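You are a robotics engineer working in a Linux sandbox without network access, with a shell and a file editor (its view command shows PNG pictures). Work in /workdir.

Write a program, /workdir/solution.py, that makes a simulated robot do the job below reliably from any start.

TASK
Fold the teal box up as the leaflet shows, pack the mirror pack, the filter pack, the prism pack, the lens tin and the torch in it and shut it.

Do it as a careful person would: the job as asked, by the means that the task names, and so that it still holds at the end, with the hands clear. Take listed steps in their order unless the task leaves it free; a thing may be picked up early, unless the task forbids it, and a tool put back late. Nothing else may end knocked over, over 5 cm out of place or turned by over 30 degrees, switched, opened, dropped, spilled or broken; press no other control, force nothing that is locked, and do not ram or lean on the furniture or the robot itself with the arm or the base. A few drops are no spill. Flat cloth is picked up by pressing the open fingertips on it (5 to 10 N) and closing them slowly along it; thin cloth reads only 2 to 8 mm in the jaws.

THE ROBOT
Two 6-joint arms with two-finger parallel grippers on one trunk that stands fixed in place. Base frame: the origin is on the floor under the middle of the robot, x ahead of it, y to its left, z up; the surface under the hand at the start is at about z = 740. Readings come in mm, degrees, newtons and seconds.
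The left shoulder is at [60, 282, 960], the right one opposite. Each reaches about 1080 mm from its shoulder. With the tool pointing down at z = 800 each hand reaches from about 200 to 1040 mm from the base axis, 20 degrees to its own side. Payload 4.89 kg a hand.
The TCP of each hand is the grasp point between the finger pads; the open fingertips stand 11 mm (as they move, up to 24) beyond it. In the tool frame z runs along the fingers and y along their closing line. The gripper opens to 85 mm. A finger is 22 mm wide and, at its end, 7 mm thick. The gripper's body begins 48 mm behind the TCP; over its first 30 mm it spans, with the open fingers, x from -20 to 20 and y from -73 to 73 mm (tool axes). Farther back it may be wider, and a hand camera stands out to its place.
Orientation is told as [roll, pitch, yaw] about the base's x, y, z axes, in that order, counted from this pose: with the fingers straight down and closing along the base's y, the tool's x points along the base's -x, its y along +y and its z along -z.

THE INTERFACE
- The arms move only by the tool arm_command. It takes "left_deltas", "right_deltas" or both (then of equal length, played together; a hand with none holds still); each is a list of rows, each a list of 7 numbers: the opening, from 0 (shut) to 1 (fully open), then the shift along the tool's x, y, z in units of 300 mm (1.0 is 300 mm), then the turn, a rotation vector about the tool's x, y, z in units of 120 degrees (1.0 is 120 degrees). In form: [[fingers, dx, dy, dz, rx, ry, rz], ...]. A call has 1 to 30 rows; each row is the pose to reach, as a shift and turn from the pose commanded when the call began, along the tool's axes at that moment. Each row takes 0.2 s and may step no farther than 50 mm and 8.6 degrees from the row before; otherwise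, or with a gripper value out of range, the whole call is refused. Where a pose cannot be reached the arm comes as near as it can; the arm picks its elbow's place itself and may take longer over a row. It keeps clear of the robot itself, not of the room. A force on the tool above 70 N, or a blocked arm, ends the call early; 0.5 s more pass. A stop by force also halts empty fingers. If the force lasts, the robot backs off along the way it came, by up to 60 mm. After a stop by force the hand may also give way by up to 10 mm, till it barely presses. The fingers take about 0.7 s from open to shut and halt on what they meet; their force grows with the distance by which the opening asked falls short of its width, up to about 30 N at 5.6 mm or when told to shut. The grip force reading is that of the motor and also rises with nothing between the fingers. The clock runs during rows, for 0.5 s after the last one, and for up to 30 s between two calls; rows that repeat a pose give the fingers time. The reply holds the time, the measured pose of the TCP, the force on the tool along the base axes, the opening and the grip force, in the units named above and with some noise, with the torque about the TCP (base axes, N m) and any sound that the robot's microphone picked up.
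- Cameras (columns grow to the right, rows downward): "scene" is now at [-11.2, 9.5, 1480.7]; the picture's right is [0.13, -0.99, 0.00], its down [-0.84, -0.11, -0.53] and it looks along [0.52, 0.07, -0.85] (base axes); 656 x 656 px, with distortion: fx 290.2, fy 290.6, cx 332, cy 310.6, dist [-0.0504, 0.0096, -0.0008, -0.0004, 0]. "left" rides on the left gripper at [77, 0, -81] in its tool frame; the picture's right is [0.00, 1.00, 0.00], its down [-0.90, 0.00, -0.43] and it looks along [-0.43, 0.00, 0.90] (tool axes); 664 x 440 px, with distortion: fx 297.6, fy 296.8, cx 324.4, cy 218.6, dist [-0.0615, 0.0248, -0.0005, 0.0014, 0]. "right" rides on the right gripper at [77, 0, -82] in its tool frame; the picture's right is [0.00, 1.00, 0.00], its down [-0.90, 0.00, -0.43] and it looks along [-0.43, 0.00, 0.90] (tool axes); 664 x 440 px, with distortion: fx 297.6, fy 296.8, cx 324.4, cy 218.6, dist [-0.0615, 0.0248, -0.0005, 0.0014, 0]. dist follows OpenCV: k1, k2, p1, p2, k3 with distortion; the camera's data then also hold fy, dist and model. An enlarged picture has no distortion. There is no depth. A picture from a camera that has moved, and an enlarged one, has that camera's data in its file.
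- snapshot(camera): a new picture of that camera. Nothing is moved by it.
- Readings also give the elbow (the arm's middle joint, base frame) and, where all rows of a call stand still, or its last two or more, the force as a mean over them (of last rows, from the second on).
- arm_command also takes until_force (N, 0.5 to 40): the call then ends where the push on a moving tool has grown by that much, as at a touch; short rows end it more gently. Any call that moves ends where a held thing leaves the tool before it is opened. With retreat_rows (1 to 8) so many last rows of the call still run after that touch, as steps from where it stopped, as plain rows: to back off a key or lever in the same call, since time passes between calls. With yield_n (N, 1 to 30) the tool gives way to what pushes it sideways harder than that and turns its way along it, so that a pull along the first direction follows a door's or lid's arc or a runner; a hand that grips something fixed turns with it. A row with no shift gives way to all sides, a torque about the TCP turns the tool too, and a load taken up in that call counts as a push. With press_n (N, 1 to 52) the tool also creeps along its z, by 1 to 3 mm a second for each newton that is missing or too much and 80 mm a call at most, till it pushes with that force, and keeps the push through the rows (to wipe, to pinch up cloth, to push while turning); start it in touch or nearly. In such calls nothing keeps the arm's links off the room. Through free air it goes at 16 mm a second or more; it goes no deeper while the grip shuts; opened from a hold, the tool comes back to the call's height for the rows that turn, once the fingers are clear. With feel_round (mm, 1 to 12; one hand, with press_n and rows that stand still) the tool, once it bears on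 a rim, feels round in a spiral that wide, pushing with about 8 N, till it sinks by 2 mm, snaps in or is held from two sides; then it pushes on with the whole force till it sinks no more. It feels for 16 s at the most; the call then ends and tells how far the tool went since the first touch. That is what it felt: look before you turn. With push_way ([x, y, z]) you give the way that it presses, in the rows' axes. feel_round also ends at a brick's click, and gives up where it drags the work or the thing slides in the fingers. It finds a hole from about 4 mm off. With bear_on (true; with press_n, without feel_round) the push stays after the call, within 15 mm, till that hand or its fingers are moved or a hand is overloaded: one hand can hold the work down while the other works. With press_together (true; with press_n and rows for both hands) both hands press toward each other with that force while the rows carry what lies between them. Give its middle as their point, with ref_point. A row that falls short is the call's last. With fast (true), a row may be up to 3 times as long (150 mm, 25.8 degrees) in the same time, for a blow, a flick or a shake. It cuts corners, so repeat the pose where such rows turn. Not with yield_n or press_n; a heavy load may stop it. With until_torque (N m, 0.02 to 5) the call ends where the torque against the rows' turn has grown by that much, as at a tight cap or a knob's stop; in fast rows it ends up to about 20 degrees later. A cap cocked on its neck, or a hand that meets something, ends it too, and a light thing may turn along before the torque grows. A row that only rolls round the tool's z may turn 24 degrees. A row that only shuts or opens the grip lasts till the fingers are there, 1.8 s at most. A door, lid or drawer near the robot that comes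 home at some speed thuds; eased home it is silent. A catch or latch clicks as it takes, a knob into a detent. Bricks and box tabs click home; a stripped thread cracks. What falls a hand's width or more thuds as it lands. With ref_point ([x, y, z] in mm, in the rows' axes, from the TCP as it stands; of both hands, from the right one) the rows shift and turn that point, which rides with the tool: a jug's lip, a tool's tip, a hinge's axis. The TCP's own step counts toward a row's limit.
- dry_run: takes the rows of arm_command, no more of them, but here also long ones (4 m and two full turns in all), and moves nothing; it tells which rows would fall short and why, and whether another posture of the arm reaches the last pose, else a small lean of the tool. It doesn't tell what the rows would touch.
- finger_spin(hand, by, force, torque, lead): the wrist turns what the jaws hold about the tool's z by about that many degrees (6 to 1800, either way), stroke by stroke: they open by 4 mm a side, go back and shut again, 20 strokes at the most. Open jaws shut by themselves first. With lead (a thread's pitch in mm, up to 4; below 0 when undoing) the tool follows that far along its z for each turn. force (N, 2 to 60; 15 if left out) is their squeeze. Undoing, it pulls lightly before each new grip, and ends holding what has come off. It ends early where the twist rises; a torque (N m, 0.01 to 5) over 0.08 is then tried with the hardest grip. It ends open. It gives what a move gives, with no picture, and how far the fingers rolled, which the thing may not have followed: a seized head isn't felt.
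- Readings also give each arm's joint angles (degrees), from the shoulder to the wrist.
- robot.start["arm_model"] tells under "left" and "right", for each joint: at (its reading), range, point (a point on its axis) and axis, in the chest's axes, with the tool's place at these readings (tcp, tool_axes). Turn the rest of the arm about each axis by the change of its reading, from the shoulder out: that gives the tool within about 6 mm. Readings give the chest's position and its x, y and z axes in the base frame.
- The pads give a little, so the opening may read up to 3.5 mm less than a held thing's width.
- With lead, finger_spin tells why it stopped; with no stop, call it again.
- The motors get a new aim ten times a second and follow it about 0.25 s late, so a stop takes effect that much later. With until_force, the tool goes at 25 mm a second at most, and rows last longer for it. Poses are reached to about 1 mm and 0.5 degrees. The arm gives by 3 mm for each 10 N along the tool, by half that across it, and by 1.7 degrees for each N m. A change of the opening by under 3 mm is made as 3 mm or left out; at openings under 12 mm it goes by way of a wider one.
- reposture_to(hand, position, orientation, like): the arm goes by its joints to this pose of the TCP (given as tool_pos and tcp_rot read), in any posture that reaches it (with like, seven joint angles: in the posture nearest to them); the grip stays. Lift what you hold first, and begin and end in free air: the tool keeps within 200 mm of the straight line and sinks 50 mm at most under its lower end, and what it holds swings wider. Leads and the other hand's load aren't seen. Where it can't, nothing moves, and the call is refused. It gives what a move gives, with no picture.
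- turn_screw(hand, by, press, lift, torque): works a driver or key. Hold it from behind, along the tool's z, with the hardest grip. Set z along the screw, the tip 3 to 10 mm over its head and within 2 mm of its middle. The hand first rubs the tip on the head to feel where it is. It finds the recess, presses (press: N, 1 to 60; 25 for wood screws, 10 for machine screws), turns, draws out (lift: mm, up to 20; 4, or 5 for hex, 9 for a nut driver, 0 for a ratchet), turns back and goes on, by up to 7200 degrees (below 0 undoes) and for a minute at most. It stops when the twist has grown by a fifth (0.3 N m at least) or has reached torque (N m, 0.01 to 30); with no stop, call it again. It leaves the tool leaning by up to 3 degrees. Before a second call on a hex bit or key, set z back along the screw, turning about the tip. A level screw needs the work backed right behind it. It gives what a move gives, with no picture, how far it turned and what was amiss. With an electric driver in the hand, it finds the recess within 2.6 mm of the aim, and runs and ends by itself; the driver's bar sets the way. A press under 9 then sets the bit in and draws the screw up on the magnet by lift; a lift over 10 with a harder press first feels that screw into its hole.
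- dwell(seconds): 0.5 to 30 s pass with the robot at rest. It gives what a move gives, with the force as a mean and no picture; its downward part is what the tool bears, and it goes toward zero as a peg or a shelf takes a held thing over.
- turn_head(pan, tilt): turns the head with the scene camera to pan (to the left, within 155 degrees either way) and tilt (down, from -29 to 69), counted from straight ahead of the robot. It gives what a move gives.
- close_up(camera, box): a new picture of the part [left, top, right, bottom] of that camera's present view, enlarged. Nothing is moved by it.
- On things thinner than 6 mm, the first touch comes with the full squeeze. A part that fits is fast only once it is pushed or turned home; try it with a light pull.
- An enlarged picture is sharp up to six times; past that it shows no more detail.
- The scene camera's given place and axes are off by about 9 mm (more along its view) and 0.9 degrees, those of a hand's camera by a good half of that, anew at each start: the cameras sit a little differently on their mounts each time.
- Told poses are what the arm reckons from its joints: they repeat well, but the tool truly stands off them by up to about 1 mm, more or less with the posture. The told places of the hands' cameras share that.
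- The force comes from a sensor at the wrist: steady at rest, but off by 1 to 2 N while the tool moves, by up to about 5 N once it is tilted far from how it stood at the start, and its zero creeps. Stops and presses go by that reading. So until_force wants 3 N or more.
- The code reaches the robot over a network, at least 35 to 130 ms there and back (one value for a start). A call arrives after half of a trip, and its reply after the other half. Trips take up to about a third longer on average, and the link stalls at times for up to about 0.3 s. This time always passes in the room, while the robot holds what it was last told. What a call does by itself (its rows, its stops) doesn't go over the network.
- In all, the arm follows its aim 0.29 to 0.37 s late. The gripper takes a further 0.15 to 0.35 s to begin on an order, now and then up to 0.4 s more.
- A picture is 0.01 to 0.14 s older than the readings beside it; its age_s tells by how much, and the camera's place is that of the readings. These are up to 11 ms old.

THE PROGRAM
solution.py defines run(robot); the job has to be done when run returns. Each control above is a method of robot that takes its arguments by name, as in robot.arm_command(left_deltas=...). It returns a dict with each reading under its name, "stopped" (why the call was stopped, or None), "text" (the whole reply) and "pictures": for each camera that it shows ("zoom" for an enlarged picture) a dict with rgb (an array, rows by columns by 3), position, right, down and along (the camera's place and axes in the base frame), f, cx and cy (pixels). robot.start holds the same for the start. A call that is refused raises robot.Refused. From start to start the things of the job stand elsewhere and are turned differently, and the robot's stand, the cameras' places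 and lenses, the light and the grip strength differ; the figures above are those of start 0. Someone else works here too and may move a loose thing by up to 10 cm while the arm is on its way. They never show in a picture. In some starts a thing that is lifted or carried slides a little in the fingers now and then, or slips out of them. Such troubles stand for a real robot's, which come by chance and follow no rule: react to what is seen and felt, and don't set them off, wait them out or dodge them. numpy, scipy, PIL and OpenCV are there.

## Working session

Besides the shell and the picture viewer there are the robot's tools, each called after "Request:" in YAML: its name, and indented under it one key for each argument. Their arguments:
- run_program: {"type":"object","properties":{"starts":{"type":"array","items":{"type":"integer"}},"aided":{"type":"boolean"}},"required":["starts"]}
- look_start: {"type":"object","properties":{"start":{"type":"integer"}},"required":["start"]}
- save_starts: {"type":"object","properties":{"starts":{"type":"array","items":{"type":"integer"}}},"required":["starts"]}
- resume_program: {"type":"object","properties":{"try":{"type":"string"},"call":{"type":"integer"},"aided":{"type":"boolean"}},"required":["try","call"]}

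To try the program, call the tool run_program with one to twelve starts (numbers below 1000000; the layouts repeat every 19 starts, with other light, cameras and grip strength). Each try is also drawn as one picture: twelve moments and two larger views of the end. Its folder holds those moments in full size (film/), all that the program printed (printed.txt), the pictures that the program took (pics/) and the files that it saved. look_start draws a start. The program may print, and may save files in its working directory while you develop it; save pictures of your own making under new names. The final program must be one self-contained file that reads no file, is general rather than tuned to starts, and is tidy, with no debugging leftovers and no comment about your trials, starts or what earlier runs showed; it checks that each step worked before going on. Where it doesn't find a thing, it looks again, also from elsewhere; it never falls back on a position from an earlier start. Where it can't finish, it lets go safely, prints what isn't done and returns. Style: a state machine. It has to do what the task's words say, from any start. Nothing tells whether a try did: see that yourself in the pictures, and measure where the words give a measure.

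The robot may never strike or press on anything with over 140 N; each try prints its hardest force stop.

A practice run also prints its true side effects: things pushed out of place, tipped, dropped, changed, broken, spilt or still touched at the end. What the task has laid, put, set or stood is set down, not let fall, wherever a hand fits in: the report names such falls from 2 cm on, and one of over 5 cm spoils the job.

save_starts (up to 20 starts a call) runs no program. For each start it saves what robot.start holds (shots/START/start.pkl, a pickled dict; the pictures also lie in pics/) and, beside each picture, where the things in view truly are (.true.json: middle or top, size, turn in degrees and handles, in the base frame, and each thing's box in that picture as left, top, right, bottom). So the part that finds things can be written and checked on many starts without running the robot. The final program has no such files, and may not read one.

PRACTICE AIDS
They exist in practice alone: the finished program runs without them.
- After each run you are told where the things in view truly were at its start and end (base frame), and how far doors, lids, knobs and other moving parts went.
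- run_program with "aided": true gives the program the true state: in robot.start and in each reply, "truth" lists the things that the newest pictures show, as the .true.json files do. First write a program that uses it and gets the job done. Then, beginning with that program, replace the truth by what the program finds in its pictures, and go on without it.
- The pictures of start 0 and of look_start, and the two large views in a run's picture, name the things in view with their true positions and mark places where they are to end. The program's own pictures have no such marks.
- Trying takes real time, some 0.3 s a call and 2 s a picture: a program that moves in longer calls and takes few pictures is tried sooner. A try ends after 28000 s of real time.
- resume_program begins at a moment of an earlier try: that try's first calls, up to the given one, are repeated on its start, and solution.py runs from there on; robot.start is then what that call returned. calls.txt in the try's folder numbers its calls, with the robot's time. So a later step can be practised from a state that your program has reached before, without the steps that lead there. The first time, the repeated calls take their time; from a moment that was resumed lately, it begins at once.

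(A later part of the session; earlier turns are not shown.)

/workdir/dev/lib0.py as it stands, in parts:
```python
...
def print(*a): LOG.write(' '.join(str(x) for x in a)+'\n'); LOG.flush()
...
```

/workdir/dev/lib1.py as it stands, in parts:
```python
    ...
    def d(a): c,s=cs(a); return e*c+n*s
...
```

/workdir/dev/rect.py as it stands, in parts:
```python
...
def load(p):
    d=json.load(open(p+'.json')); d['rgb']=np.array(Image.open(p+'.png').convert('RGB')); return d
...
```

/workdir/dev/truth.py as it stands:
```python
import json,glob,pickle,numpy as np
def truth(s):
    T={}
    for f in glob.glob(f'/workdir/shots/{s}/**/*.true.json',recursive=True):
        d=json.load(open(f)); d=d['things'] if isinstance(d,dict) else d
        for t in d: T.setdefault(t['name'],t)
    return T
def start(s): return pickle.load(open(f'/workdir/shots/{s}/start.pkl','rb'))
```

View /workdir/start0/pics/000_scene.png

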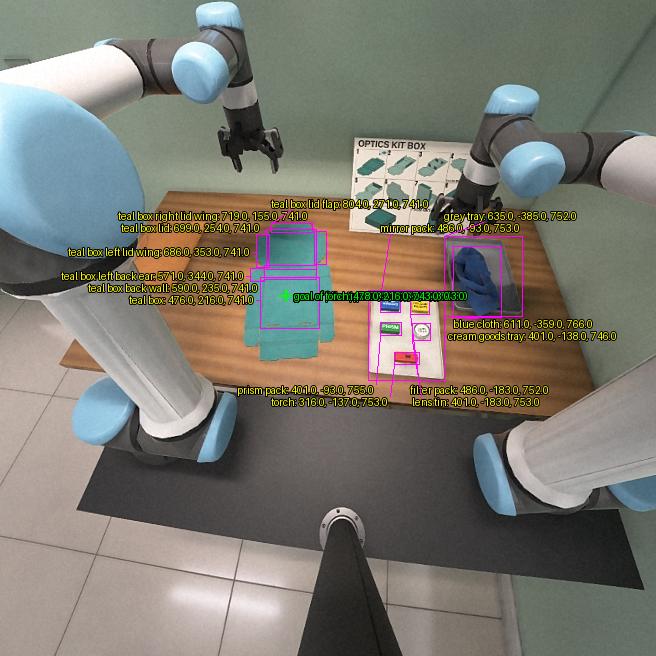

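```bash
cd /workdir; python3 - <<'E'
import sys; sys.path.insert(0,'dev')
from truth import *
for s in range(19):
    T=truth(s); b=T['teal box']; S=start(s)
    tr=[t for n,t in T.items() if 'tray' in n]
    print(s,[round(x) for x in b['centre'][:2]],round(b['yaw']+90),'|',[(t['name'],[round(x) for x in t['centre'][:2]],round(t['yaw'])) for t in tr],'| L',[round(x) for x in S['left_tool_pos']],'R',[round(x) for x in S['right_tool_pos']],S['head pan, tilt'])
print(list(truth(0)))
print(truth(0)['torch'],truth(0)['lens tin'])
E
for r in 016 020 022 033 034 038; do echo "## $r"; cat runs/${r}_start0/log.txt | cut -c1-200 | head -60; done
```

```text
0 [476, 216] 10 | [('cream goods tray', [401, -138], -90), ('grey tray', [635, -385], 180)] | L [653, 288, 1075] R [557, -222, 994] [7.2, 58.2]
1 [392, 234] 16 | [] | L [621, 184, 993] R [558, -318, 1080] [11.9, 60.7]
2 [455, 183] -18 | [('grey tray', [685, -335], -180)] | L [669, 290, 975] R [591, -315, 1046] [9.3, 59.0]
3 [400, 193] 21 | [('grey tray', [635, -385], -180)] | L [622, 210, 1036] R [611, -332, 998] [1.7, 68.8]
4 [391, 214] 21 | [('grey tray', [635, -385], 180)] | L [616, 204, 1004] R [638, -397, 1080] [5.0, 62.1]
5 [512, 309] 39 | [('cream goods tray', [500, -33], -20)] | L [539, 386, 1052] R [538, -159, 1034] [19.3, 55.2]
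6 [494, 92] 40 | [('grey tray', [635, -485], -180)] | L [604, 72, 1035] R [479, -439, 1063] [-0.1, 67.4]
7 [420, 222] 43 | [('grey tray', [635, -385], 180)] | L [516, 218, 1034] R [627, -305, 1016] [5.2, 57.8]
8 [535, 177] 7 | [] | L [596, 237, 1014] R [584, -248, 1040] [4.1, 57.8]
9 [570, 220] 7 | [('grey tray', [685, -435], 180)] | L [545, 129, 978] R [624, -357, 993] [4.9, 65.1]
10 [405, 253] 13 | [('cream goods tray', [404, -7], -89), ('grey tray', [685, -335], 180)] | L [650, 462, 1080] R [644, -62, 972] [15.1, 59.3]
11 [548, 189] 66 | [('cream goods tray', [442, -173], -83)] | L [596, 182, 977] R [543, -286, 990] [5.8, 56.8]
12 [447, 221] 32 | [('grey tray', [735, -385], -180)] | L [591, 199, 1065] R [641, -357, 1028] [2.1, 48.2]
13 [478, 216] -11 | [('grey tray', [735, -385], 180)] | L [610, 321, 990] R [620, -279, 1032] [-3.9, 53.2]
14 [530, 247] -32 | [] | L [594, 194, 1009] R [570, -275, 1061] [13.1, 58.2]
15 [436, 217] 5 | [('grey tray', [635, -385], 180)] | L [625, 330, 1075] R [624, -282, 1016] [4.2, 57.8]
16 [508, 238] 114 | [] | L [608, 235, 1034] R [487, -277, 1078] [2.0, 55.4]
17 [526, 225] 20 | [('grey tray', [635, -385], 180)] | L [590, 212, 1066] R [704, -258, 980] [8.6, 57.1]
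18 [517, 192] 124 | [('grey tray', [685, -435], -180)] | L [521, 207, 1034] R [697, -352, 1003] [3.9, 57.5]
['teal box', 'mirror pack', 'teal box inside', 'filter pack', 'prism pack', 'lens tin', 'torch', 'blue cloth', 'cream goods tray', 'grey tray', 'teal box lid', 'teal box left lid wing', 'teal box back wall', 'teal box left back ear', 'teal box right lid wing', 'teal box lid flap']
{'name': 'torch', 'centre': [316.0, -137.0, 753.0], 'size': [62.0, 26.0, 18.0], 'yaw': -90.0, 'tilt': 0, 'foot_top_z': [744.0, 762.0], 'box': [394, 352, 419, 364]} {'name': 'lens tin', 'centre': [401.0, -183.0, 753.0], 'size': [46.0, 46.0, 19.0], 'yaw': -90.0, 'tilt': 0, 'foot_top_z': [744.0, 763.0], 'box': [412, 323, 430, 340]}
## 016
hold t=10.0  | l -0.3,159.6,100.5 F 0.3,0.1,0.4 g85.2 | r 0.1,-30.2,5.9 F -2.0,-0.6,28.4
push t=15.0 left side=0.0 | l 0.0,149.3,-12.6 F 0.6,12.3,2.2 g85.2 | r 0.1,-30.2,5.9 F -1.9,-1.0,28.5
A up t=16.7 left side=6.6 | l -1.1,148.3,-10.1 F -2.2,10.5,-1.4 g85.2 | r 0.2,-30.8,5.9 F -1.6,-2.4,28.8
B in t=19.6 left side=6.3 | l 0.2,148.0,-10.7 F 2.0,10.7,-1.3 g85.2 | r 0.2,-31.1,5.9 F -2.1,-3.1,28.7
both t=22.1 left side=6.1 | l -0.1,144.4,-12.9 F 0.3,13.1,-0.1 g85.2 | r 0.2,-31.2,5.9 F -1.6,-3.5,28.7
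over t=28.8 left side=144.4 | l -0.4,64.9,11.9 F -3.3,10.1,11.6 g85.5 | r 0.5,-31.6,5.9 F -1.2,-4.4,28.3
back wall 0, front wall 0, left back ear -20, left front ear -20, left side 144, right back ear 0, right front ear 0, right side 0, wall top -0 | box [476.0, 215.0, 741.0] -80.0 tilt 0
   free back wall 0, front wall 0, left back ear -13, left front ear -13, left side 87, right back ear 0, right front ear 0, right side 0, wall top -0 | box [476.0, 215.0, 741.0] -80.0 tilt 0
pinch t=54.5 left side=90.1 | l 40.7,87.1,17.5 F 0.1,0.3,0.1 g2.9 | r -1.6,-198.1,150.2 F -0.2,0.1,-0.5 g85.2
carried t=57.2 left side=89.9 | l 106.6,146.2,17.6 F -0.4,-0.1,-0.4 g2.9 | r -1.6,-198.1,150.2 F 0.0,0.1,-0.5 g85.2
[515. 290. 740.] -0.25240268228915086 back wall 0, front wall 0, left back ear -13, left front ear -13, left lid wing -0, left side 87, lid -0, right side 0, wall top -0 | box [515.0, 290.0, 741.0] -9
hold t=69.4  | l -0.2,29.9,5.9 F -3.0,-1.6,27.9 | r -0.6,-160.7,99.9 F -0.1,-0.4,-0.3 g85.2
push t=74.5 right side=0.0 | l -0.1,30.0,5.9 F -3.1,-1.3,27.4 | r -0.3,-149.3,-12.6 F -0.1,-7.9,0.6 g85.2
A up t=76.2 right side=5.5 | l -0.1,30.2,5.9 F -3.0,-0.6,27.7 | r 0.9,-148.5,-10.6 F 1.0,-6.1,-1.3 g85.2
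B in t=79.2 right side=5.9 | l 0.2,30.3,6.0 F -2.4,0.1,27.5 | r -0.5,-148.3,-10.3 F -2.0,-7.8,-0.5 g85.2
both t=81.7 right side=5.8 | l 0.3,30.6,6.0 F -2.3,0.4,27.4 | r 0.1,-144.5,-13.2 F -0.5,-8.1,-0.1 g85.2
over t=88.3 right side=142.8 | l 0.6,31.4,6.0 F -1.3,3.0,26.4 | r -0.3,-66.2,12.4 F -2.6,-11.9,7.5 g85.5
back wall 0, front wall 0, left back ear -13, left front ear -13, left side 87, right back ear -17, right front ear -17, right side 143, wall top -0 | box [516.0, 291.0, 741.0] -90.0 tilt 0
   free back wall 0, front wall 0, left back ear -13, left front ear -13, left side 87, right back ear -11, right front ear -11, right side 86, wall top -0 | box [516.0, 292.0, 741.0] -90.0 tilt 0
ear t=113.2 right front ear=135.5 right side=86.8 | l -0.5,29.5,6.0 F -1.1,2.9,27.2 | r -66.0,-50.4,15.5 F -0.9,0.3,-0.3
   free right front ear=80.3 right side=85.5
ear t=134.8 right back ear=147.0 right side=84.5 | l -0.4,29.4,6.0 F -0.6,2.4,26.8 | r 60.5,-53.5,15.3 F 0.1,0.2,0.0
   free right back ear=87.5 right side=83.5
hold t=161.9  | l -0.5,159.6,100.4 F 0.0,-0.4,0.0 | r -0.2,-29.9,6.1 F 0.0,-1.2,13.9
ear t=174.2 left back ear=-0.6 left side=123.0 | l 62.2,54.0,15.5 F 2.2,2.0,3.4 | r -1.2,-30.2,5.9 F -3.0,-3.4,14.4
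   free left back ear=2.0 left side=87.2
ear t=195.8 left front ear=170.1 left side=80.5 | l -65.9,49.7,15.4 F -1.2,-0.9,0.3 | r 1.7,-31.6,6.0 F 2.9,-4.1,14.0
   free left front ear=101.5 left side=80.5
hold t=221.3  | l 30.3,29.9,5.7 F -1.5,-1.9,28.4 | r -192.3,50.3,100.5 F 0.8,0.0,-0.8 g84.8
calls 60
LOOK ears back wall 0, front wall 0, inner wall 0, left back ear 2, left front ear 101, left side 80, right back ear 87, right side 84, wall top 1 | box [497.0, 264.0, 741.0] -99.0 tilt 0
push t=226.7 front wall=0.0 | l 30.3,29.9,5.7 F -1.5,-1.5,28.6 | r -209.5,-0.7,-13.0 F -0.5,0.3,1.2 g85.2
A up t=228.4 front wall=0.0 | l 30.3,30.0,5.7 F -1.3,-1.9,28.5 | r -209.1,-1.7,-10.1 F 0.1,-0.1,-0.6 g84.8
B in t=230.9 front wall=0.0 | l 30.4,30.0,5.7 F -1.4,-1.5,28.7 | r -209.3,-0.7,-10.3 F 0.6,-0.3,-0.3 g84.8
both t=233.2 front wall=0.0 | l 30.4,30.0,5.7 F -1.4,-1.8,28.7 | r -205.5,-0.8,-12.3 F 0.4,0.2,-0.4 g84.8
arc22 fw=0 wt=1 iw=0 lfe=101 rfe=80 ls=80 | tip -198.5,-0.2,17.4 F -0.1,-0.5,-0.7 g 84.8 0.1
arc60 fw=0 wt=1 iw=0 lfe=101 rfe=80 ls=80 | tip -155.6,-1.1,64.7 F 0.2,-0.0,-0.6 g 84.8 0.0
arc90 fw=0 wt=1 iw=0 lfe=101 rfe=80 ls=80 | tip -104.7,-0.8,75.7 F -0.5,-0.0,-0.6 g 84.8 0.0
LOOK up back wall 0, front wall 0, inner wall 0, left back ear 2, left front ear 101, left side 80, right back ear 87, right front ear 80, wall top 1 | box [497.0, 264.0, 741.0] -99.0 tilt 0
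top20 fw=0 wt=1 iw=0 lfe=101 rfe=80 ls=80 | tip -89.6,-0.7,78.3 F -0.3,-0.3,0.0 g 84.8 0.0
top45 fw=0 wt=1 lfe=101 rfe=80 ls=80 rs=84 | tip -72.5,-0.6,68.5 F -0.6,-0.0,0.1 g 84.8 0.1
top70 fw=0 wt=1 lfe=101 rfe=80 ls=80 rs=84 | tip -62.5,-0.5,53.3 F 0.3,-0.1,-0.6 g 84.8 0.0
top90 fw=0 wt=1 lfe=101 rfe=80 ls=80 rs=84 | tip -58.9,-0.8,37.8 F 0.1,-0.2,-0.3 g 84.8 0.0
LOOK over back wall 0, front wall 0, left back ear 2, left front ear 101, left side 80, right back ear 87, right front ear 80, right side 84, wall top 1 | box [497.0, 264.0, 741.0] -99.0 tilt 0
free fw=0 wt=1 lfe=101 rfe=80 ls=80 rs=84 | tip -59.1,-0.7,107.7 F 0.1,-0.4,-0.6 g 84.8 0.1
LOOK end back wall 0, front wall 0, left back ear 2, left front ear 101, left side 80, right back ear 87, right front ear 80, right side 84, wall top 1 | box [497.0, 264.0, 741.0] -99.0 tilt 0
## 020
  SHORT left 11.6 
[517. 291. 740.] 0.15654428751032867 back wall 0, front wall 87, inner wall 20, left back ear 85, left front ear 89, left side 84, lid -0, right back ear 87, right front ear 89, right side 84, wall to
hold t=281.4  | l 35.7,29.3,6.6 F -0.5,-1.1,27.9 | r -179.4,-9.8,114.3 F 0.6,-0.6,-0.7 g60.1
-100,82,60 fw=68 wt=35 iw=17 lfe=86 rfe=85 ls=83 rs=83 | tip -129.7,-10.3,76.1 F -0.7,-0.6,-0.6 g 60.1 0.0
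-63,71,55 fw=91 wt=41 iw=20 lfe=95 rfe=95 ls=83 rs=82 | tip -90.3,-9.6,66.8 F -1.0,0.4,0.4 g 54.9 0.1
-55,55,50 fw=91 wt=56 iw=28 lfe=98 rfe=98 ls=83 rs=83 | tip -79.6,-9.6,53.0 F -0.5,-1.0,2.4 g 50.1 0.5
-54.5,42.4,44 fw=91 wt=61 iw=45 lfe=96 rfe=96 ls=85 rs=85 | tip -75.1,-9.4,41.7 F 0.7,0.8,4.7 g 45.2 0.8
-59.6,32.5,35 fw=90 wt=80 iw=44 lfe=92 rfe=92 ls=88 rs=88 | tip -75.2,-9.9,32.7 F 0.4,-0.3,3.2 g 35.6 0.5
SNAP o35 back wall 0, front wall 90, inner wall 44, left back ear 85, left front ear 92, left lid wing 0, left side 88, lid -0, right front ear 92, right side 88, wall top 80 | box [518.0, 291.0, 741.
  STOP stopped in row 4 (right hand): the held thing left the tool; the commanded pose is now the measured one
-67.8,25,25 fw=89 wt=95 iw=49 lfe=90 rfe=90 ls=90 rs=90 | tip -79.2,-9.4,25.8 F -0.1,-0.1,-0.1 g 26.4 3.3
-75.4,21.5,17.5 fw=89 wt=97 iw=62 lfe=90 rfe=90 ls=90 rs=90 | tip -82.9,-9.6,23.9 F 2.6,-0.7,5.3 g 18.9 4.0
-80,20,13 fw=89 wt=94 iw=66 lfe=90 rfe=90 ls=90 rs=90 | tip -83.6,-9.7,24.4 F 6.5,-0.2,6.2 g 18.5 18.7
-83.5,20,9 fw=89 wt=93 iw=67 lfe=90 rfe=90 ls=90 rs=90 | tip -84.4,-9.2,24.0 F 6.8,0.9,6.3 g 17.9 30.4
SNAP o9 back wall 0, front wall 89, inner wall 67, left back ear 85, left front ear 90, left lid wing 0, left side 90, lid -0, right front ear 90, right side 90, wall top 93 | box [517.0, 291.0, 741.0
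shut fw=89 wt=92 iw=68 lfe=90 rfe=90 ls=90 rs=90 | tip -84.8,-9.2,24.0 F 6.2,-0.9,6.6 g 17.9 29.4
open fw=88 wt=87 iw=56 lfe=90 rfe=90 ls=90 rs=90 | tip -84.8,-9.0,25.4 F 2.0,-0.2,2.1 g 34.8 0.5
free fw=52 wt=54 iw=38 lfe=85 rfe=84 ls=87 rs=86 | tip -87.7,-10.0,95.6 F 0.5,0.1,-1.0 g 34.5 0.1
SNAP end back wall 0, front wall 52, inner wall 38, left back ear 85, left front ear 85, left side 87, lid -0, right back ear 87, right front ear 84, right side 86, wall top 54 | box [517.0, 291.0, 74
## 022
[518. 291. 740.] 0.15569352013741877 back wall 0, front wall 90, inner wall 104, left back ear 85, left lid wing 0, left side 89, lid -0, lid flap 0, right back ear 87, right front ear 90, right lid w
w52 fw=90 wt=77 iw=102 rfe=90 ls=89 rs=89 | tip -87.5,0.7,52.0 F 0.4,-0.5,1.8 g 0.0 22.8
  TEXT heard: click, click
w50 fw=90 wt=81 iw=98 rfe=90 ls=89 rs=89 | tip -87.2,0.7,51.3 F 0.3,-1.4,5.6 g 0.0 22.3
w48 fw=90 wt=81 iw=98 rfe=90 ls=89 rs=89 | tip -87.2,0.8,51.2 F -0.3,-2.3,8.3 g 0.0 19.9
w46 fw=90 wt=81 iw=98 rfe=90 ls=89 rs=89 | tip -86.8,0.8,51.1 F -0.7,-3.0,11.9 g 0.0 20.0
w44 fw=90 wt=82 iw=97 rfe=91 ls=89 rs=89 | tip -86.4,0.7,50.9 F 0.5,-3.5,15.6 g 0.0 20.3
w42 fw=90 wt=84 iw=95 rfe=91 ls=89 rs=89 | tip -86.3,0.7,50.6 F -0.2,-4.4,18.7 g 0.0 20.0
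w40 fw=90 wt=87 iw=92 rfe=91 ls=89 rs=89 | tip -85.9,1.0,50.4 F -0.5,-5.1,23.1 g 0.0 19.9
w38 fw=90 wt=89 iw=90 rfe=91 ls=89 rs=89 | tip -85.9,1.0,50.3 F -1.0,-5.8,25.1 g 0.0 20.1
t: 338.1
left_tool_pos: [555.5, 329.9, 869.4]
left_tcp_rot: [-8.6, -23.3, -88.0]
left_wrist_force: [0.4, 1.2, -1.9]
left_mean force: [0.44, 1.2, -1.69]
left_moment: [-0.24, 0.14, -0.03]
left_opening: 0.0
left_finger_force: 24.4
left_joint angles: [-15.4, 16.0, 0.0, 114.5, 115.9, 69.8, -107.8]
left_elbow: [175.0, 444.0, 1368.9]
right_tool_pos: [431.9, 291.7, 814.3]
right_tcp_rot: [-0.4, -0.1, 89.7]
right_wrist_force: [-1.0, -5.8, 25.1]
right_mean force: [-1.03, -5.9, 25.16]
right_moment: [-0.06, 0.06, 0.0]
right_opening: 0.0
right_finger_force: 20.1
right_joint angles: [52.9, 52.2, 0.0, 62.8, 115.2, 90.2, -36.9]
right_elbow: [257.0, -148.2, 1221.0]
right joints allow a turn about the tool's z of: [210.0, -130.0]
chest position: [-0.1, -0.4, 960.0]
chest axes: [[1.0, 0.0, 0.0004], [0.0, 1.0, 0.0004], [-0.0004, -0.0004, 1.0]]
head pan, tilt: [7.2, 58.2]
held fw=90 wt=89 iw=90 rfe=90 ls=89 rs=89 | tip -85.8,1.2,50.2 F -0.8,-5.0,25.3 g 0.0 20.1
free fw=89 wt=89 iw=90 rfe=90 ls=89 rs=89 | tip -87.4,0.0,89.1 F 0.4,-0.3,-1.6 g 0.0 22.4
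later fw=89 wt=89 iw=90 rfe=90 ls=89 rs=89 | tip -87.4,0.0,88.8 F 0.2,-0.3,-1.3 g 0.0 23.2
LOOK end back wall -0, left back ear 85, left lid wing 0, left side 89, right back ear 87, right front ear 90, right side 89, wall top 89 | box [518.0, 291.0, 742.0] -90.0 tilt 0
  SHORT left 30.7 left hand out of reach, approached as far as the arm can: row 15 (row 15: joint 6 at its end (1 is at the shoulder); short by 4.0 mm and 4.0 degrees)
  TEXT left hand out of reach, approached as far as the arm can: row 15 (row 15: joint 6 at its end (1 is at the shoulder); short by 4.0 mm and 4.0 degrees)
SNAP in front wall 89, inner wall 90, left back ear 85, left front ear 90, left side 89, right back ear 87, right front ear 90, right side 89, wall top 89 | box [518.0, 291.0, 742.0] -90.0 tilt 0
## 033
[518. 291. 740.] 0.0 back wall -0, left back ear 85, left lid wing 0, left side 89, right back ear 87, right front ear 90, right side 89, wall top 89 | box [518.0, 291.0, 742.0] -90.0 tilt 0
pinch t=367.7 left side=89.6 | l 40.4,86.6,17.4 F 0.0,-0.4,1.1 g2.9 | r -100.4,-250.2,150.6 F 0.7,-0.5,-0.6
carried t=370.4 left side=89.8 | l -37.4,86.4,17.4 F 0.0,0.8,1.1 g2.9 | r -100.4,-250.2,150.6 F 0.4,-0.4,-0.6
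[440. 290. 740.] -0.32213718171801986 back wall -0, front wall 89, inner wall 90, left back ear 85, left side 90, right back ear 87, right front ear 90, right side 89, wall top 89 | box [440.0, 290.0,
hold t=386.0  | l 369.1,-1.0,100.5 F -0.1,-0.3,0.3 g85.2 | r -41.0,-30.2,6.7 F -1.2,-2.3,33.7
push t=390.9 lid=0.1 | l 366.3,-0.6,-11.7 F 5.6,-0.3,0.3 g85.2 | r -41.0,-30.1,6.6 F -1.2,-1.7,33.5
A up t=392.7 lid=1.1 | l 366.1,0.5,-8.8 F 4.1,1.7,0.0 g85.2 | r -41.1,-30.1,6.7 F -1.1,-1.8,33.4
B in t=395.2 lid=1.2 | l 366.1,-0.4,-8.2 F 4.7,-1.1,0.6 g85.2 | r -41.1,-30.0,6.7 F -1.5,-1.7,33.3
both t=397.5 lid=1.2 | l 363.1,-0.6,-11.1 F 7.1,1.5,0.5 g84.8 | r -41.2,-30.0,6.7 F -1.8,-1.9,33.4
arc20 l=13 lf=1 rbe=87 ls=90 rs=89 | tip 351.1,-1.0,55.7 F 9.2,0.6,2.1 g 85.2 0.1
arc40 l=38 lf=3 rbe=87 ls=90 rs=89 | tip 312.6,-1.1,110.4 F 3.4,0.6,2.0 g 85.2 0.8
arc62 l=52 lf=2 rbe=87 ls=90 rs=89 | tip 249.7,-0.9,148.1 F 0.6,0.4,-0.4 g 85.2 0.1
free bw=0 lf=1 rbe=87 ls=90 rs=89 | tip 375.0,-1.1,137.3 F 0.3,0.4,0.0 g 85.2 0.0
LOOK rest back wall 0, front wall 89, inner wall 90, left back ear 85, left side 90, lid 23, lid flap 1, right front ear 90, right lid wing 0, right side 89, wall top 89 | box [439.0, 291.0, 741.0] -9
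near bw=0 l=23 lf=1 llw=0 lbe=85 ls=90 rs=89 | tip 248.3,102.7,53.5 F -0.2,2.6,-1.4 g 42.0 0.1
pinch bw=0 l=23 lf=1 llw=14 lbe=85 ls=90 rs=89 | tip 247.9,102.7,53.8 F -0.1,2.8,-1.3 g 3.2 24.5
LOOK pinch back wall 0, front wall 89, inner wall 90, left back ear 85, left lid wing 14, left side 90, lid 23, lid flap 1, right lid wing 0, right side 89, wall top 89 | box [439.0, 291.0, 741.0] -90
be20 bw=17 l=27 lf=1 llw=14 rlw=0 lbe=85 ls=90 rs=89 | tip 220.6,102.9,102.6 F -0.3,0.1,-5.6 g 3.2 25.1
be50 bw=47 l=27 lf=1 llw=14 rlw=0 lbe=86 ls=90 rs=89 | tip 151.8,103.0,154.2 F 2.6,1.3,-6.4 g 3.2 24.6
be80 bw=74 l=30 lf=1 llw=14 rlw=0 lbe=88 ls=90 rs=89 | tip 67.6,103.0,164.1 F 4.4,-2.9,-2.7 g 3.2 25.0
be90 bw=84 l=31 lf=1 llw=14 rlw=0 lbe=89 ls=90 rs=89 | tip 39.9,102.8,157.6 F 4.5,-3.1,-0.8 g 3.2 25.1
LOOK up back wall 84, front wall 89, inner wall 90, left lid wing 14, left side 90, lid 30, lid flap 1, right front ear 90, right lid wing 0, right side 89, wall top 89 | box [439.0, 292.0, 741.0] -90
back bw=39 l=29 lf=1 llw=14 lbe=86 ls=90 rs=89 | tip 167.6,103.8,146.0 F 1.5,3.3,-1.0 g 3.2 24.8
calls 31
roll60 bw=41 l=28 lf=1 llw=59 lbe=86 ls=90 rs=89 | tip 155.7,93.6,151.9 F 2.4,2.9,1.3 g 3.2 24.4
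roll100 bw=41 l=28 lf=1 llw=100 lbe=86 ls=90 rs=89 | tip 154.2,79.6,153.0 F 2.8,2.1,3.1 g 2.9 25.2
roll128 bw=40 l=29 lf=1 llw=128 lbe=86 ls=90 rs=89 | tip 158.1,69.7,151.4 F 1.9,2.5,5.1 g 2.9 25.0
LOOK roll back wall 40, front wall 89, inner wall 90, left back ear 86, left lid wing 128, left side 90, lid 29, lid flap 1, right lid wing 0, right side 89, wall top 89 | box [440.0, 290.0, 741.0] -9
free bw=41 l=26 lf=1 llw=70 rlw=0 lbe=86 ls=90 rs=89 | tip 125.4,108.3,222.7 F 1.4,-1.3,-0.9 g 30.0 0.0
LOOK free back wall 41, front wall 89, inner wall 90, left back ear 86, left lid wing 70, left side 90, lid 26, lid flap 1, right lid wing 0, right side 89, wall top 89 | box [440.0, 290.0, 741.0] -91
## 034
near l=26 lf=1 rlw=0 rbe=87 ls=90 rs=89 | tip 172.8,-104.2,143.5 F -2.1,-0.0,3.8 g 50.8 0.1
pinch l=26 lf=1 rlw=0 rbe=87 ls=90 rs=89 | tip 173.3,-104.0,144.3 F -0.5,0.9,6.1 g 2.9 24.4
LOOK pinch back wall 41, front wall 89, inner wall 90, left back ear 86, left lid wing 70, left side 90, lid 26, lid flap 1, right lid wing 0, right side 89, wall top 89 | box [440.0, 291.0, 741.0] -9
roll60 bw=42 l=26 lf=1 llw=70 rlw=59 lbe=86 ls=90 rs=89 | tip 155.1,-93.4,152.1 F 0.5,-4.3,2.7 g 3.2 25.1
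roll100 bw=42 l=26 lf=1 llw=70 rlw=99 lbe=86 ls=90 rs=89 | tip 152.9,-78.5,153.0 F 1.2,-4.3,-0.7 g 3.2 24.6
roll128 bw=41 l=26 lf=1 llw=70 rlw=127 lbe=86 ls=90 rs=89 | tip 156.9,-68.4,151.4 F 1.4,-2.0,-0.7 g 3.2 25.1
free bw=40 l=26 lf=1 llw=70 rlw=70 lbe=86 ls=90 rs=89 | tip 132.5,-107.2,227.4 F -0.3,-1.4,0.9 g 30.0 0.1
{'q': array([ -14.8,   28. ,   81.5,   78.4,   62. , -106.3]), 'D': np.float64(619.5339983962817), 'W': array([ 727.2,  459.1, 1152.8]), 'r': np.float64(668.3543964437093)}
{'q': array([ -19.1,   15.7,  115.5,  139.4,   49.6, -114.2]), 'D': np.float64(436.5902494248987), 'W': array([ 584.1,  460.8, 1125.2]), 'r': np.float64(525.7346278057261)}
{'q': array([ -22.4,   29.8,  129. ,  196.8,   38.2, -112.2]), 'D': np.float64(353.03730902325117), 'W': array([ 509.9,  461.7, 1024.8]), 'r': np.float64(451.86044460413416)}
{'q': array([ -23.7,   48.9,  125. ,  236.4,   32.3, -103.4]), 'D': np.float64(378.47886144983323), 'W': array([487.2, 462. , 938.6]), 'r': np.float64(429.2505866492159)}
near bw=40 l=26 lf=1 llw=70 rlw=70 lbe=86 ls=90 rs=89 | tip 201.3,20.3,212.1 F 0.5,1.8,-1.3 g 50.8 0.0
pinch bw=41 l=27 lf=-0 llw=70 rlw=70 lbe=86 ls=90 rs=89 | tip 201.6,20.2,211.8 F 0.7,1.5,-1.1 g 2.9 24.8
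LOOK fpinch back wall 41, front wall 89, inner wall 90, left back ear 86, left lid wing 70, left side 90, lid 27, lid flap -0, right lid wing 70, right side 89, wall top 89 | box [440.0, 291.0, 741.0]
roll60 bw=30 l=24 lf=58 llw=70 rlw=70 lbe=86 ls=90 rs=89 | tip 226.5,20.1,185.3 F 0.0,-1.5,-1.3 g 3.2 25.1
roll100 bw=24 l=20 lf=98 llw=70 rlw=70 lbe=86 ls=90 rs=89 | tip 242.1,20.1,155.1 F 1.0,-4.4,-0.5 g 3.2 24.7
roll125 bw=22 l=16 lf=123 llw=70 rlw=70 lbe=86 ls=90 rs=89 | tip 251.9,19.8,133.4 F 0.5,-5.1,-0.7 g 3.2 25.3
LOOK froll back wall 22, front wall 89, inner wall 90, left back ear 86, left lid wing 70, left side 90, lid 16, lid flap 123, right lid wing 70, right side 89, wall top 89 | box [440.0, 291.0, 741.0]
free bw=34 l=24 lf=73 llw=70 rlw=70 lbe=86 ls=90 rs=89 | tip 167.7,60.5,235.0 F 2.1,-2.6,-2.1 g 30.0 0.0
LOOK free front wall 89, inner wall 90, left back ear 86, left lid wing 70, left side 90, right back ear 87, right front ear 90, right lid wing 70, right side 89, wall top 89 | box [440.0, 290.0, 741.
## 038
relaxed l=68 lf=73 llw=88 rlw=87 lbe=90 ls=90 rs=89 | l -23.0,64.9,77.3 F 0.7,0.9,-1.0 | r -22.5,-64.2,77.1 F 0.5,-0.2,0.9
right off l=68 lf=73 llw=88 rlw=87 lbe=90 ls=90 rs=89 | l -22.8,65.0,77.4 F 0.4,1.3,-0.9 | r -11.3,-87.5,107.2 F 0.8,0.5,-0.8
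at flap l=68 lf=73 llw=88 rlw=87 lbe=90 ls=90 | l -22.8,64.9,77.5 F 0.4,0.9,-0.7 | r -61.7,-27.8,114.8 F 0.9,0.0,0.1
left off l=68 lf=73 llw=88 rlw=87 lbe=90 ls=90 rs=89 | l -8.6,93.6,115.4 F 0.1,0.9,-1.4 | r -61.6,-27.8,114.8 F 0.7,0.2,0.1
backstop bw=90 l=68 lf=73 llw=88 rlw=87 lbe=90 rs=89 | l 96.9,-10.6,24.0 F -0.7,1.7,1.2 | r -61.4,-28.1,113.8 F 1.1,0.1,0.1
LOOK atflap back wall 90, front wall 89, inner wall 90, left back ear 90, left lid wing 88, lid 68, lid flap 73, right front ear 90, right lid wing 87, right side 89, wall top 89 | box [433.0, 291.0, 
tuck80 bw=90 l=69 lf=80 rlw=87 lbe=90 rs=89 | l 96.9,-10.6,24.0 F -0.8,1.8,1.0 | r -61.4,-28.1,99.9 F -0.0,0.1,1.5
tuck95 bw=90 l=70 lf=91 rlw=87 lbe=90 rs=89 | l 97.2,-10.6,24.1 F 0.4,1.7,0.8 | r -55.5,-28.0,97.6 F -1.3,0.7,1.2
tuck108 bw=90 l=70 lf=107 rlw=87 lbe=90 rs=89 | l 97.4,-10.6,24.1 F 1.1,1.6,1.0 | r -49.6,-28.1,95.1 F -2.5,0.2,1.6
90/74 bw=90 l=74 lf=107 rlw=87 lbe=90 rs=89 | l 97.1,-10.7,24.0 F -0.0,1.3,1.2 | r -54.2,-28.3,80.2 F 0.8,0.5,1.0
90/78 bw=90 l=78 lf=107 rlw=87 lbe=90 rs=89 | l 97.1,-10.6,24.1 F 0.3,1.5,1.1 | r -56.1,-28.2,70.7 F -0.2,0.3,1.6
90/82 bw=90 l=81 lf=107 rlw=87 lbe=90 rs=89 | l 97.1,-10.6,24.1 F 0.5,1.8,1.0 | r -57.5,-27.9,63.3 F 0.7,-0.3,9.0
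90/85 bw=90 l=81 lf=112 rlw=88 lbe=90 rs=89 | l 97.1,-10.6,24.2 F 1.0,1.8,0.5 | r -61.5,-27.2,61.5 F -7.0,-0.2,20.8
LOOK in back wall 90, front wall 91, inner wall 90, left back ear 90, lid 81, lid flap 112, right back ear 90, right front ear 91, right lid wing 88, right side 89, wall top 89 | box [435.0, 291.0, 74
let bw=90 l=83 lf=112 rlw=88 lbe=90 rbe=90 rs=89 | l 97.1,-10.7,24.1 F 0.3,1.3,1.3 | r -66.2,-26.8,58.4 F 2.5,4.5,13.1
  STOP stopped in row 2 (right hand): the held thing left the tool; the commanded pose is now the measured one
right off bw=88 l=84 lf=93 rlw=88 lbe=90 rbe=90 rs=89 | l 97.0,-10.4,23.9 F -0.6,1.8,1.1 | r -83.3,-50.5,80.6 F 1.3,0.6,-0.3
w62 bw=88 l=89 lf=90 rlw=88 lbe=90 rbe=89 | l 97.0,-10.5,24.0 F -1.0,1.9,1.3 | r -65.2,0.0,62.0 F 0.0,0.0,1.2
w57 bw=88 l=91 lf=89 rlw=88 lbe=90 rbe=90 | l 97.0,-10.5,24.0 F -0.8,1.6,0.9 | r -65.4,-0.3,57.4 F 0.4,0.6,1.2
w54 bw=88 l=92 lf=88 rlw=88 lbe=90 rbe=90 | l 97.0,-10.5,24.0 F -1.0,1.7,1.2 | r -65.2,0.0,54.6 F 0.5,0.2,1.2
w52 bw=88 l=92 lf=88 rlw=88 lbe=90 rbe=90 | l 97.0,-10.6,24.0 F -1.0,1.9,1.0 | r -65.2,-0.1,52.5 F 0.3,0.4,1.7
held bw=88 l=92 lf=88 rlw=88 lbe=90 rbe=90 | l 97.0,-10.6,24.0 F -0.8,1.7,1.0 | r -65.2,-0.1,52.3 F 0.7,0.1,1.3
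off bw=88 l=92 lf=88 rlw=88 lbe=90 rbe=90 | l 97.0,-10.6,24.0 F -1.1,1.8,1.2 | r -65.5,-0.4,80.7 F 0.5,-0.3,-0.5
off bw=88 l=92 lf=88 rlw=88 lbe=90 rbe=90 | l 114.0,-10.6,28.1 F -1.4,1.8,1.0 | r -65.5,-0.4,80.5 F 0.4,-0.4,-0.4
LOOK end back wall 88, left back ear 90, left lid wing 88, left side 90, lid 92, lid flap 88, right back ear 90, right front ear 90, right lid wing 88, right side 89, wall top 89 | box [430.0, 285.0, 
LOOK end2 back wall 88, left back ear 90, left lid wing 88, left side 90, lid 92, lid flap 88, right back ear 90, right front ear 90, right lid wing 88, right side 89, wall top 89 | box [430.0, 285.0,
```

```bash
cd /workdir
python3 - <<'E'
import sys,pickle; sys.path.insert(0,'dev')
from truth import *
from PIL import Image
import glob
sz={}
for s in range(19):
    T=truth(s)
    for n in ('mirror pack','filter pack','prism pack','lens tin','torch'):
        if n in T: sz.setdefault(n,set()).add(tuple(T[n]['size']))
    print(s,' '.join(f"{n[:4]}({T[n]['centre'][0]:.0f},{T[n]['centre'][1]:.0f},{T[n]['yaw']:.0f})" for n in ('mirror pack','filter pack','prism pack','lens tin','torch') if n in T))
print(sz)
ims=[]
for f in sorted(glob.glob('runs/040_start*/views.pkl')):
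    D=pickle.load(open(f,'rb'))
    print(f,[d[1] for d in D])
    ims+=[d[2]['rgb'] for d in D[5:]]
W=Image.new('RGB',(664*2,440*2))
for i,k in enumerate((0,1,3,5)):
    if k<len(ims): W.paste(Image.fromarray(ims[k]),((i%2)*664,(i//2)*440))
W.save('/tmp/m.png')
E
```

```text
0 mirr(486,-93,-90) filt(486,-183,-90) pris(401,-93,-90) lens(401,-183,-90) torc(316,-137,-90)
1 mirr(473,-91,-82) filt(486,-180,-82) pris(389,-104,-82) lens(402,-193,-82) torc(311,-160,-82)
2 mirr(342,-103,82) filt(354,-14,82) pris(426,-115,82) lens(439,-26,82) torc(517,-82,82)
3 mirr(355,-195,122) filt(307,-119,122) pris(427,-150,122) lens(379,-74,122) torc(475,-67,122)
4 mirr(332,-196,121) filt(285,-119,121) pris(404,-151,121) lens(358,-75,121) torc(454,-69,121)
5 mirr(486,62,-20) filt(571,32,-20) pris(458,-18,-20) lens(543,-49,-20) torc(472,-113,-20)
6 mirr(482,-207,-92) filt(479,-296,-92) pris(397,-203,-92) lens(394,-293,-92) torc(311,-245,-92)
7 mirr(482,-100,-93) filt(478,-190,-93) pris(397,-96,-93) lens(393,-186,-93) torc(310,-137,-93)
8 mirr(479,-131,-92) filt(476,-221,-92) pris(394,-128,-92) lens(391,-218,-92) torc(308,-169,-92)
9 mirr(539,-159,-96) filt(529,-249,-96) pris(454,-151,-96) lens(445,-240,-96) torc(365,-187,-96)
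10 mirr(489,39,-89) filt(489,-51,-89) pris(404,38,-89) lens(404,-52,-89) torc(319,-8,-89)
11 mirr(521,-119,-83) filt(532,-208,-83) pris(437,-128,-83) lens(447,-218,-83) torc(357,-183,-83)
12 mirr(396,-66,-1) filt(486,-67,-1) pris(395,-151,-1) lens(485,-152,-1) torc(439,-237,-1)
13 mirr(574,-78,-88) filt(577,-168,-88) pris(489,-80,-88) lens(492,-170,-88) torc(405,-128,-88)
14 mirr(443,-186,178) filt(353,-184,178) pris(446,-101,178) lens(356,-99,178) torc(404,-15,178)
15 mirr(479,-84,-94) filt(473,-174,-94) pris(394,-79,-94) lens(388,-168,-94) torc(306,-118,-94)
16 mirr(302,-56,-9) filt(391,-70,-9) pris(289,-140,-9) lens(378,-154,-9) torc(320,-231,-9)
17 mirr(334,-20,0) filt(424,-20,0) pris(334,-105,0) lens(424,-105,0) torc(379,-190,0)
18 mirr(340,-156,75) filt(364,-69,75) pris(422,-178,75) lens(446,-91,75) torc(516,-157,75)
{'mirror pack': {(55.0, 40.0, 18.0)}, 'filter pack': {(50.0, 36.0, 17.0)}, 'prism pack': {(56.0, 26.0, 22.0)}, 'lens tin': {(46.0, 46.0, 19.0)}, 'torch': {(62.0, 26.0, 18.0)}}
runs/040_start1/views.pkl ['A', 'B', 'C', 'D', 'E', 'tray', 'lens tin', 'torch']
runs/040_start7/views.pkl ['A', 'B', 'C', 'D', 'E', 'tray', 'lens tin', 'torch']
```

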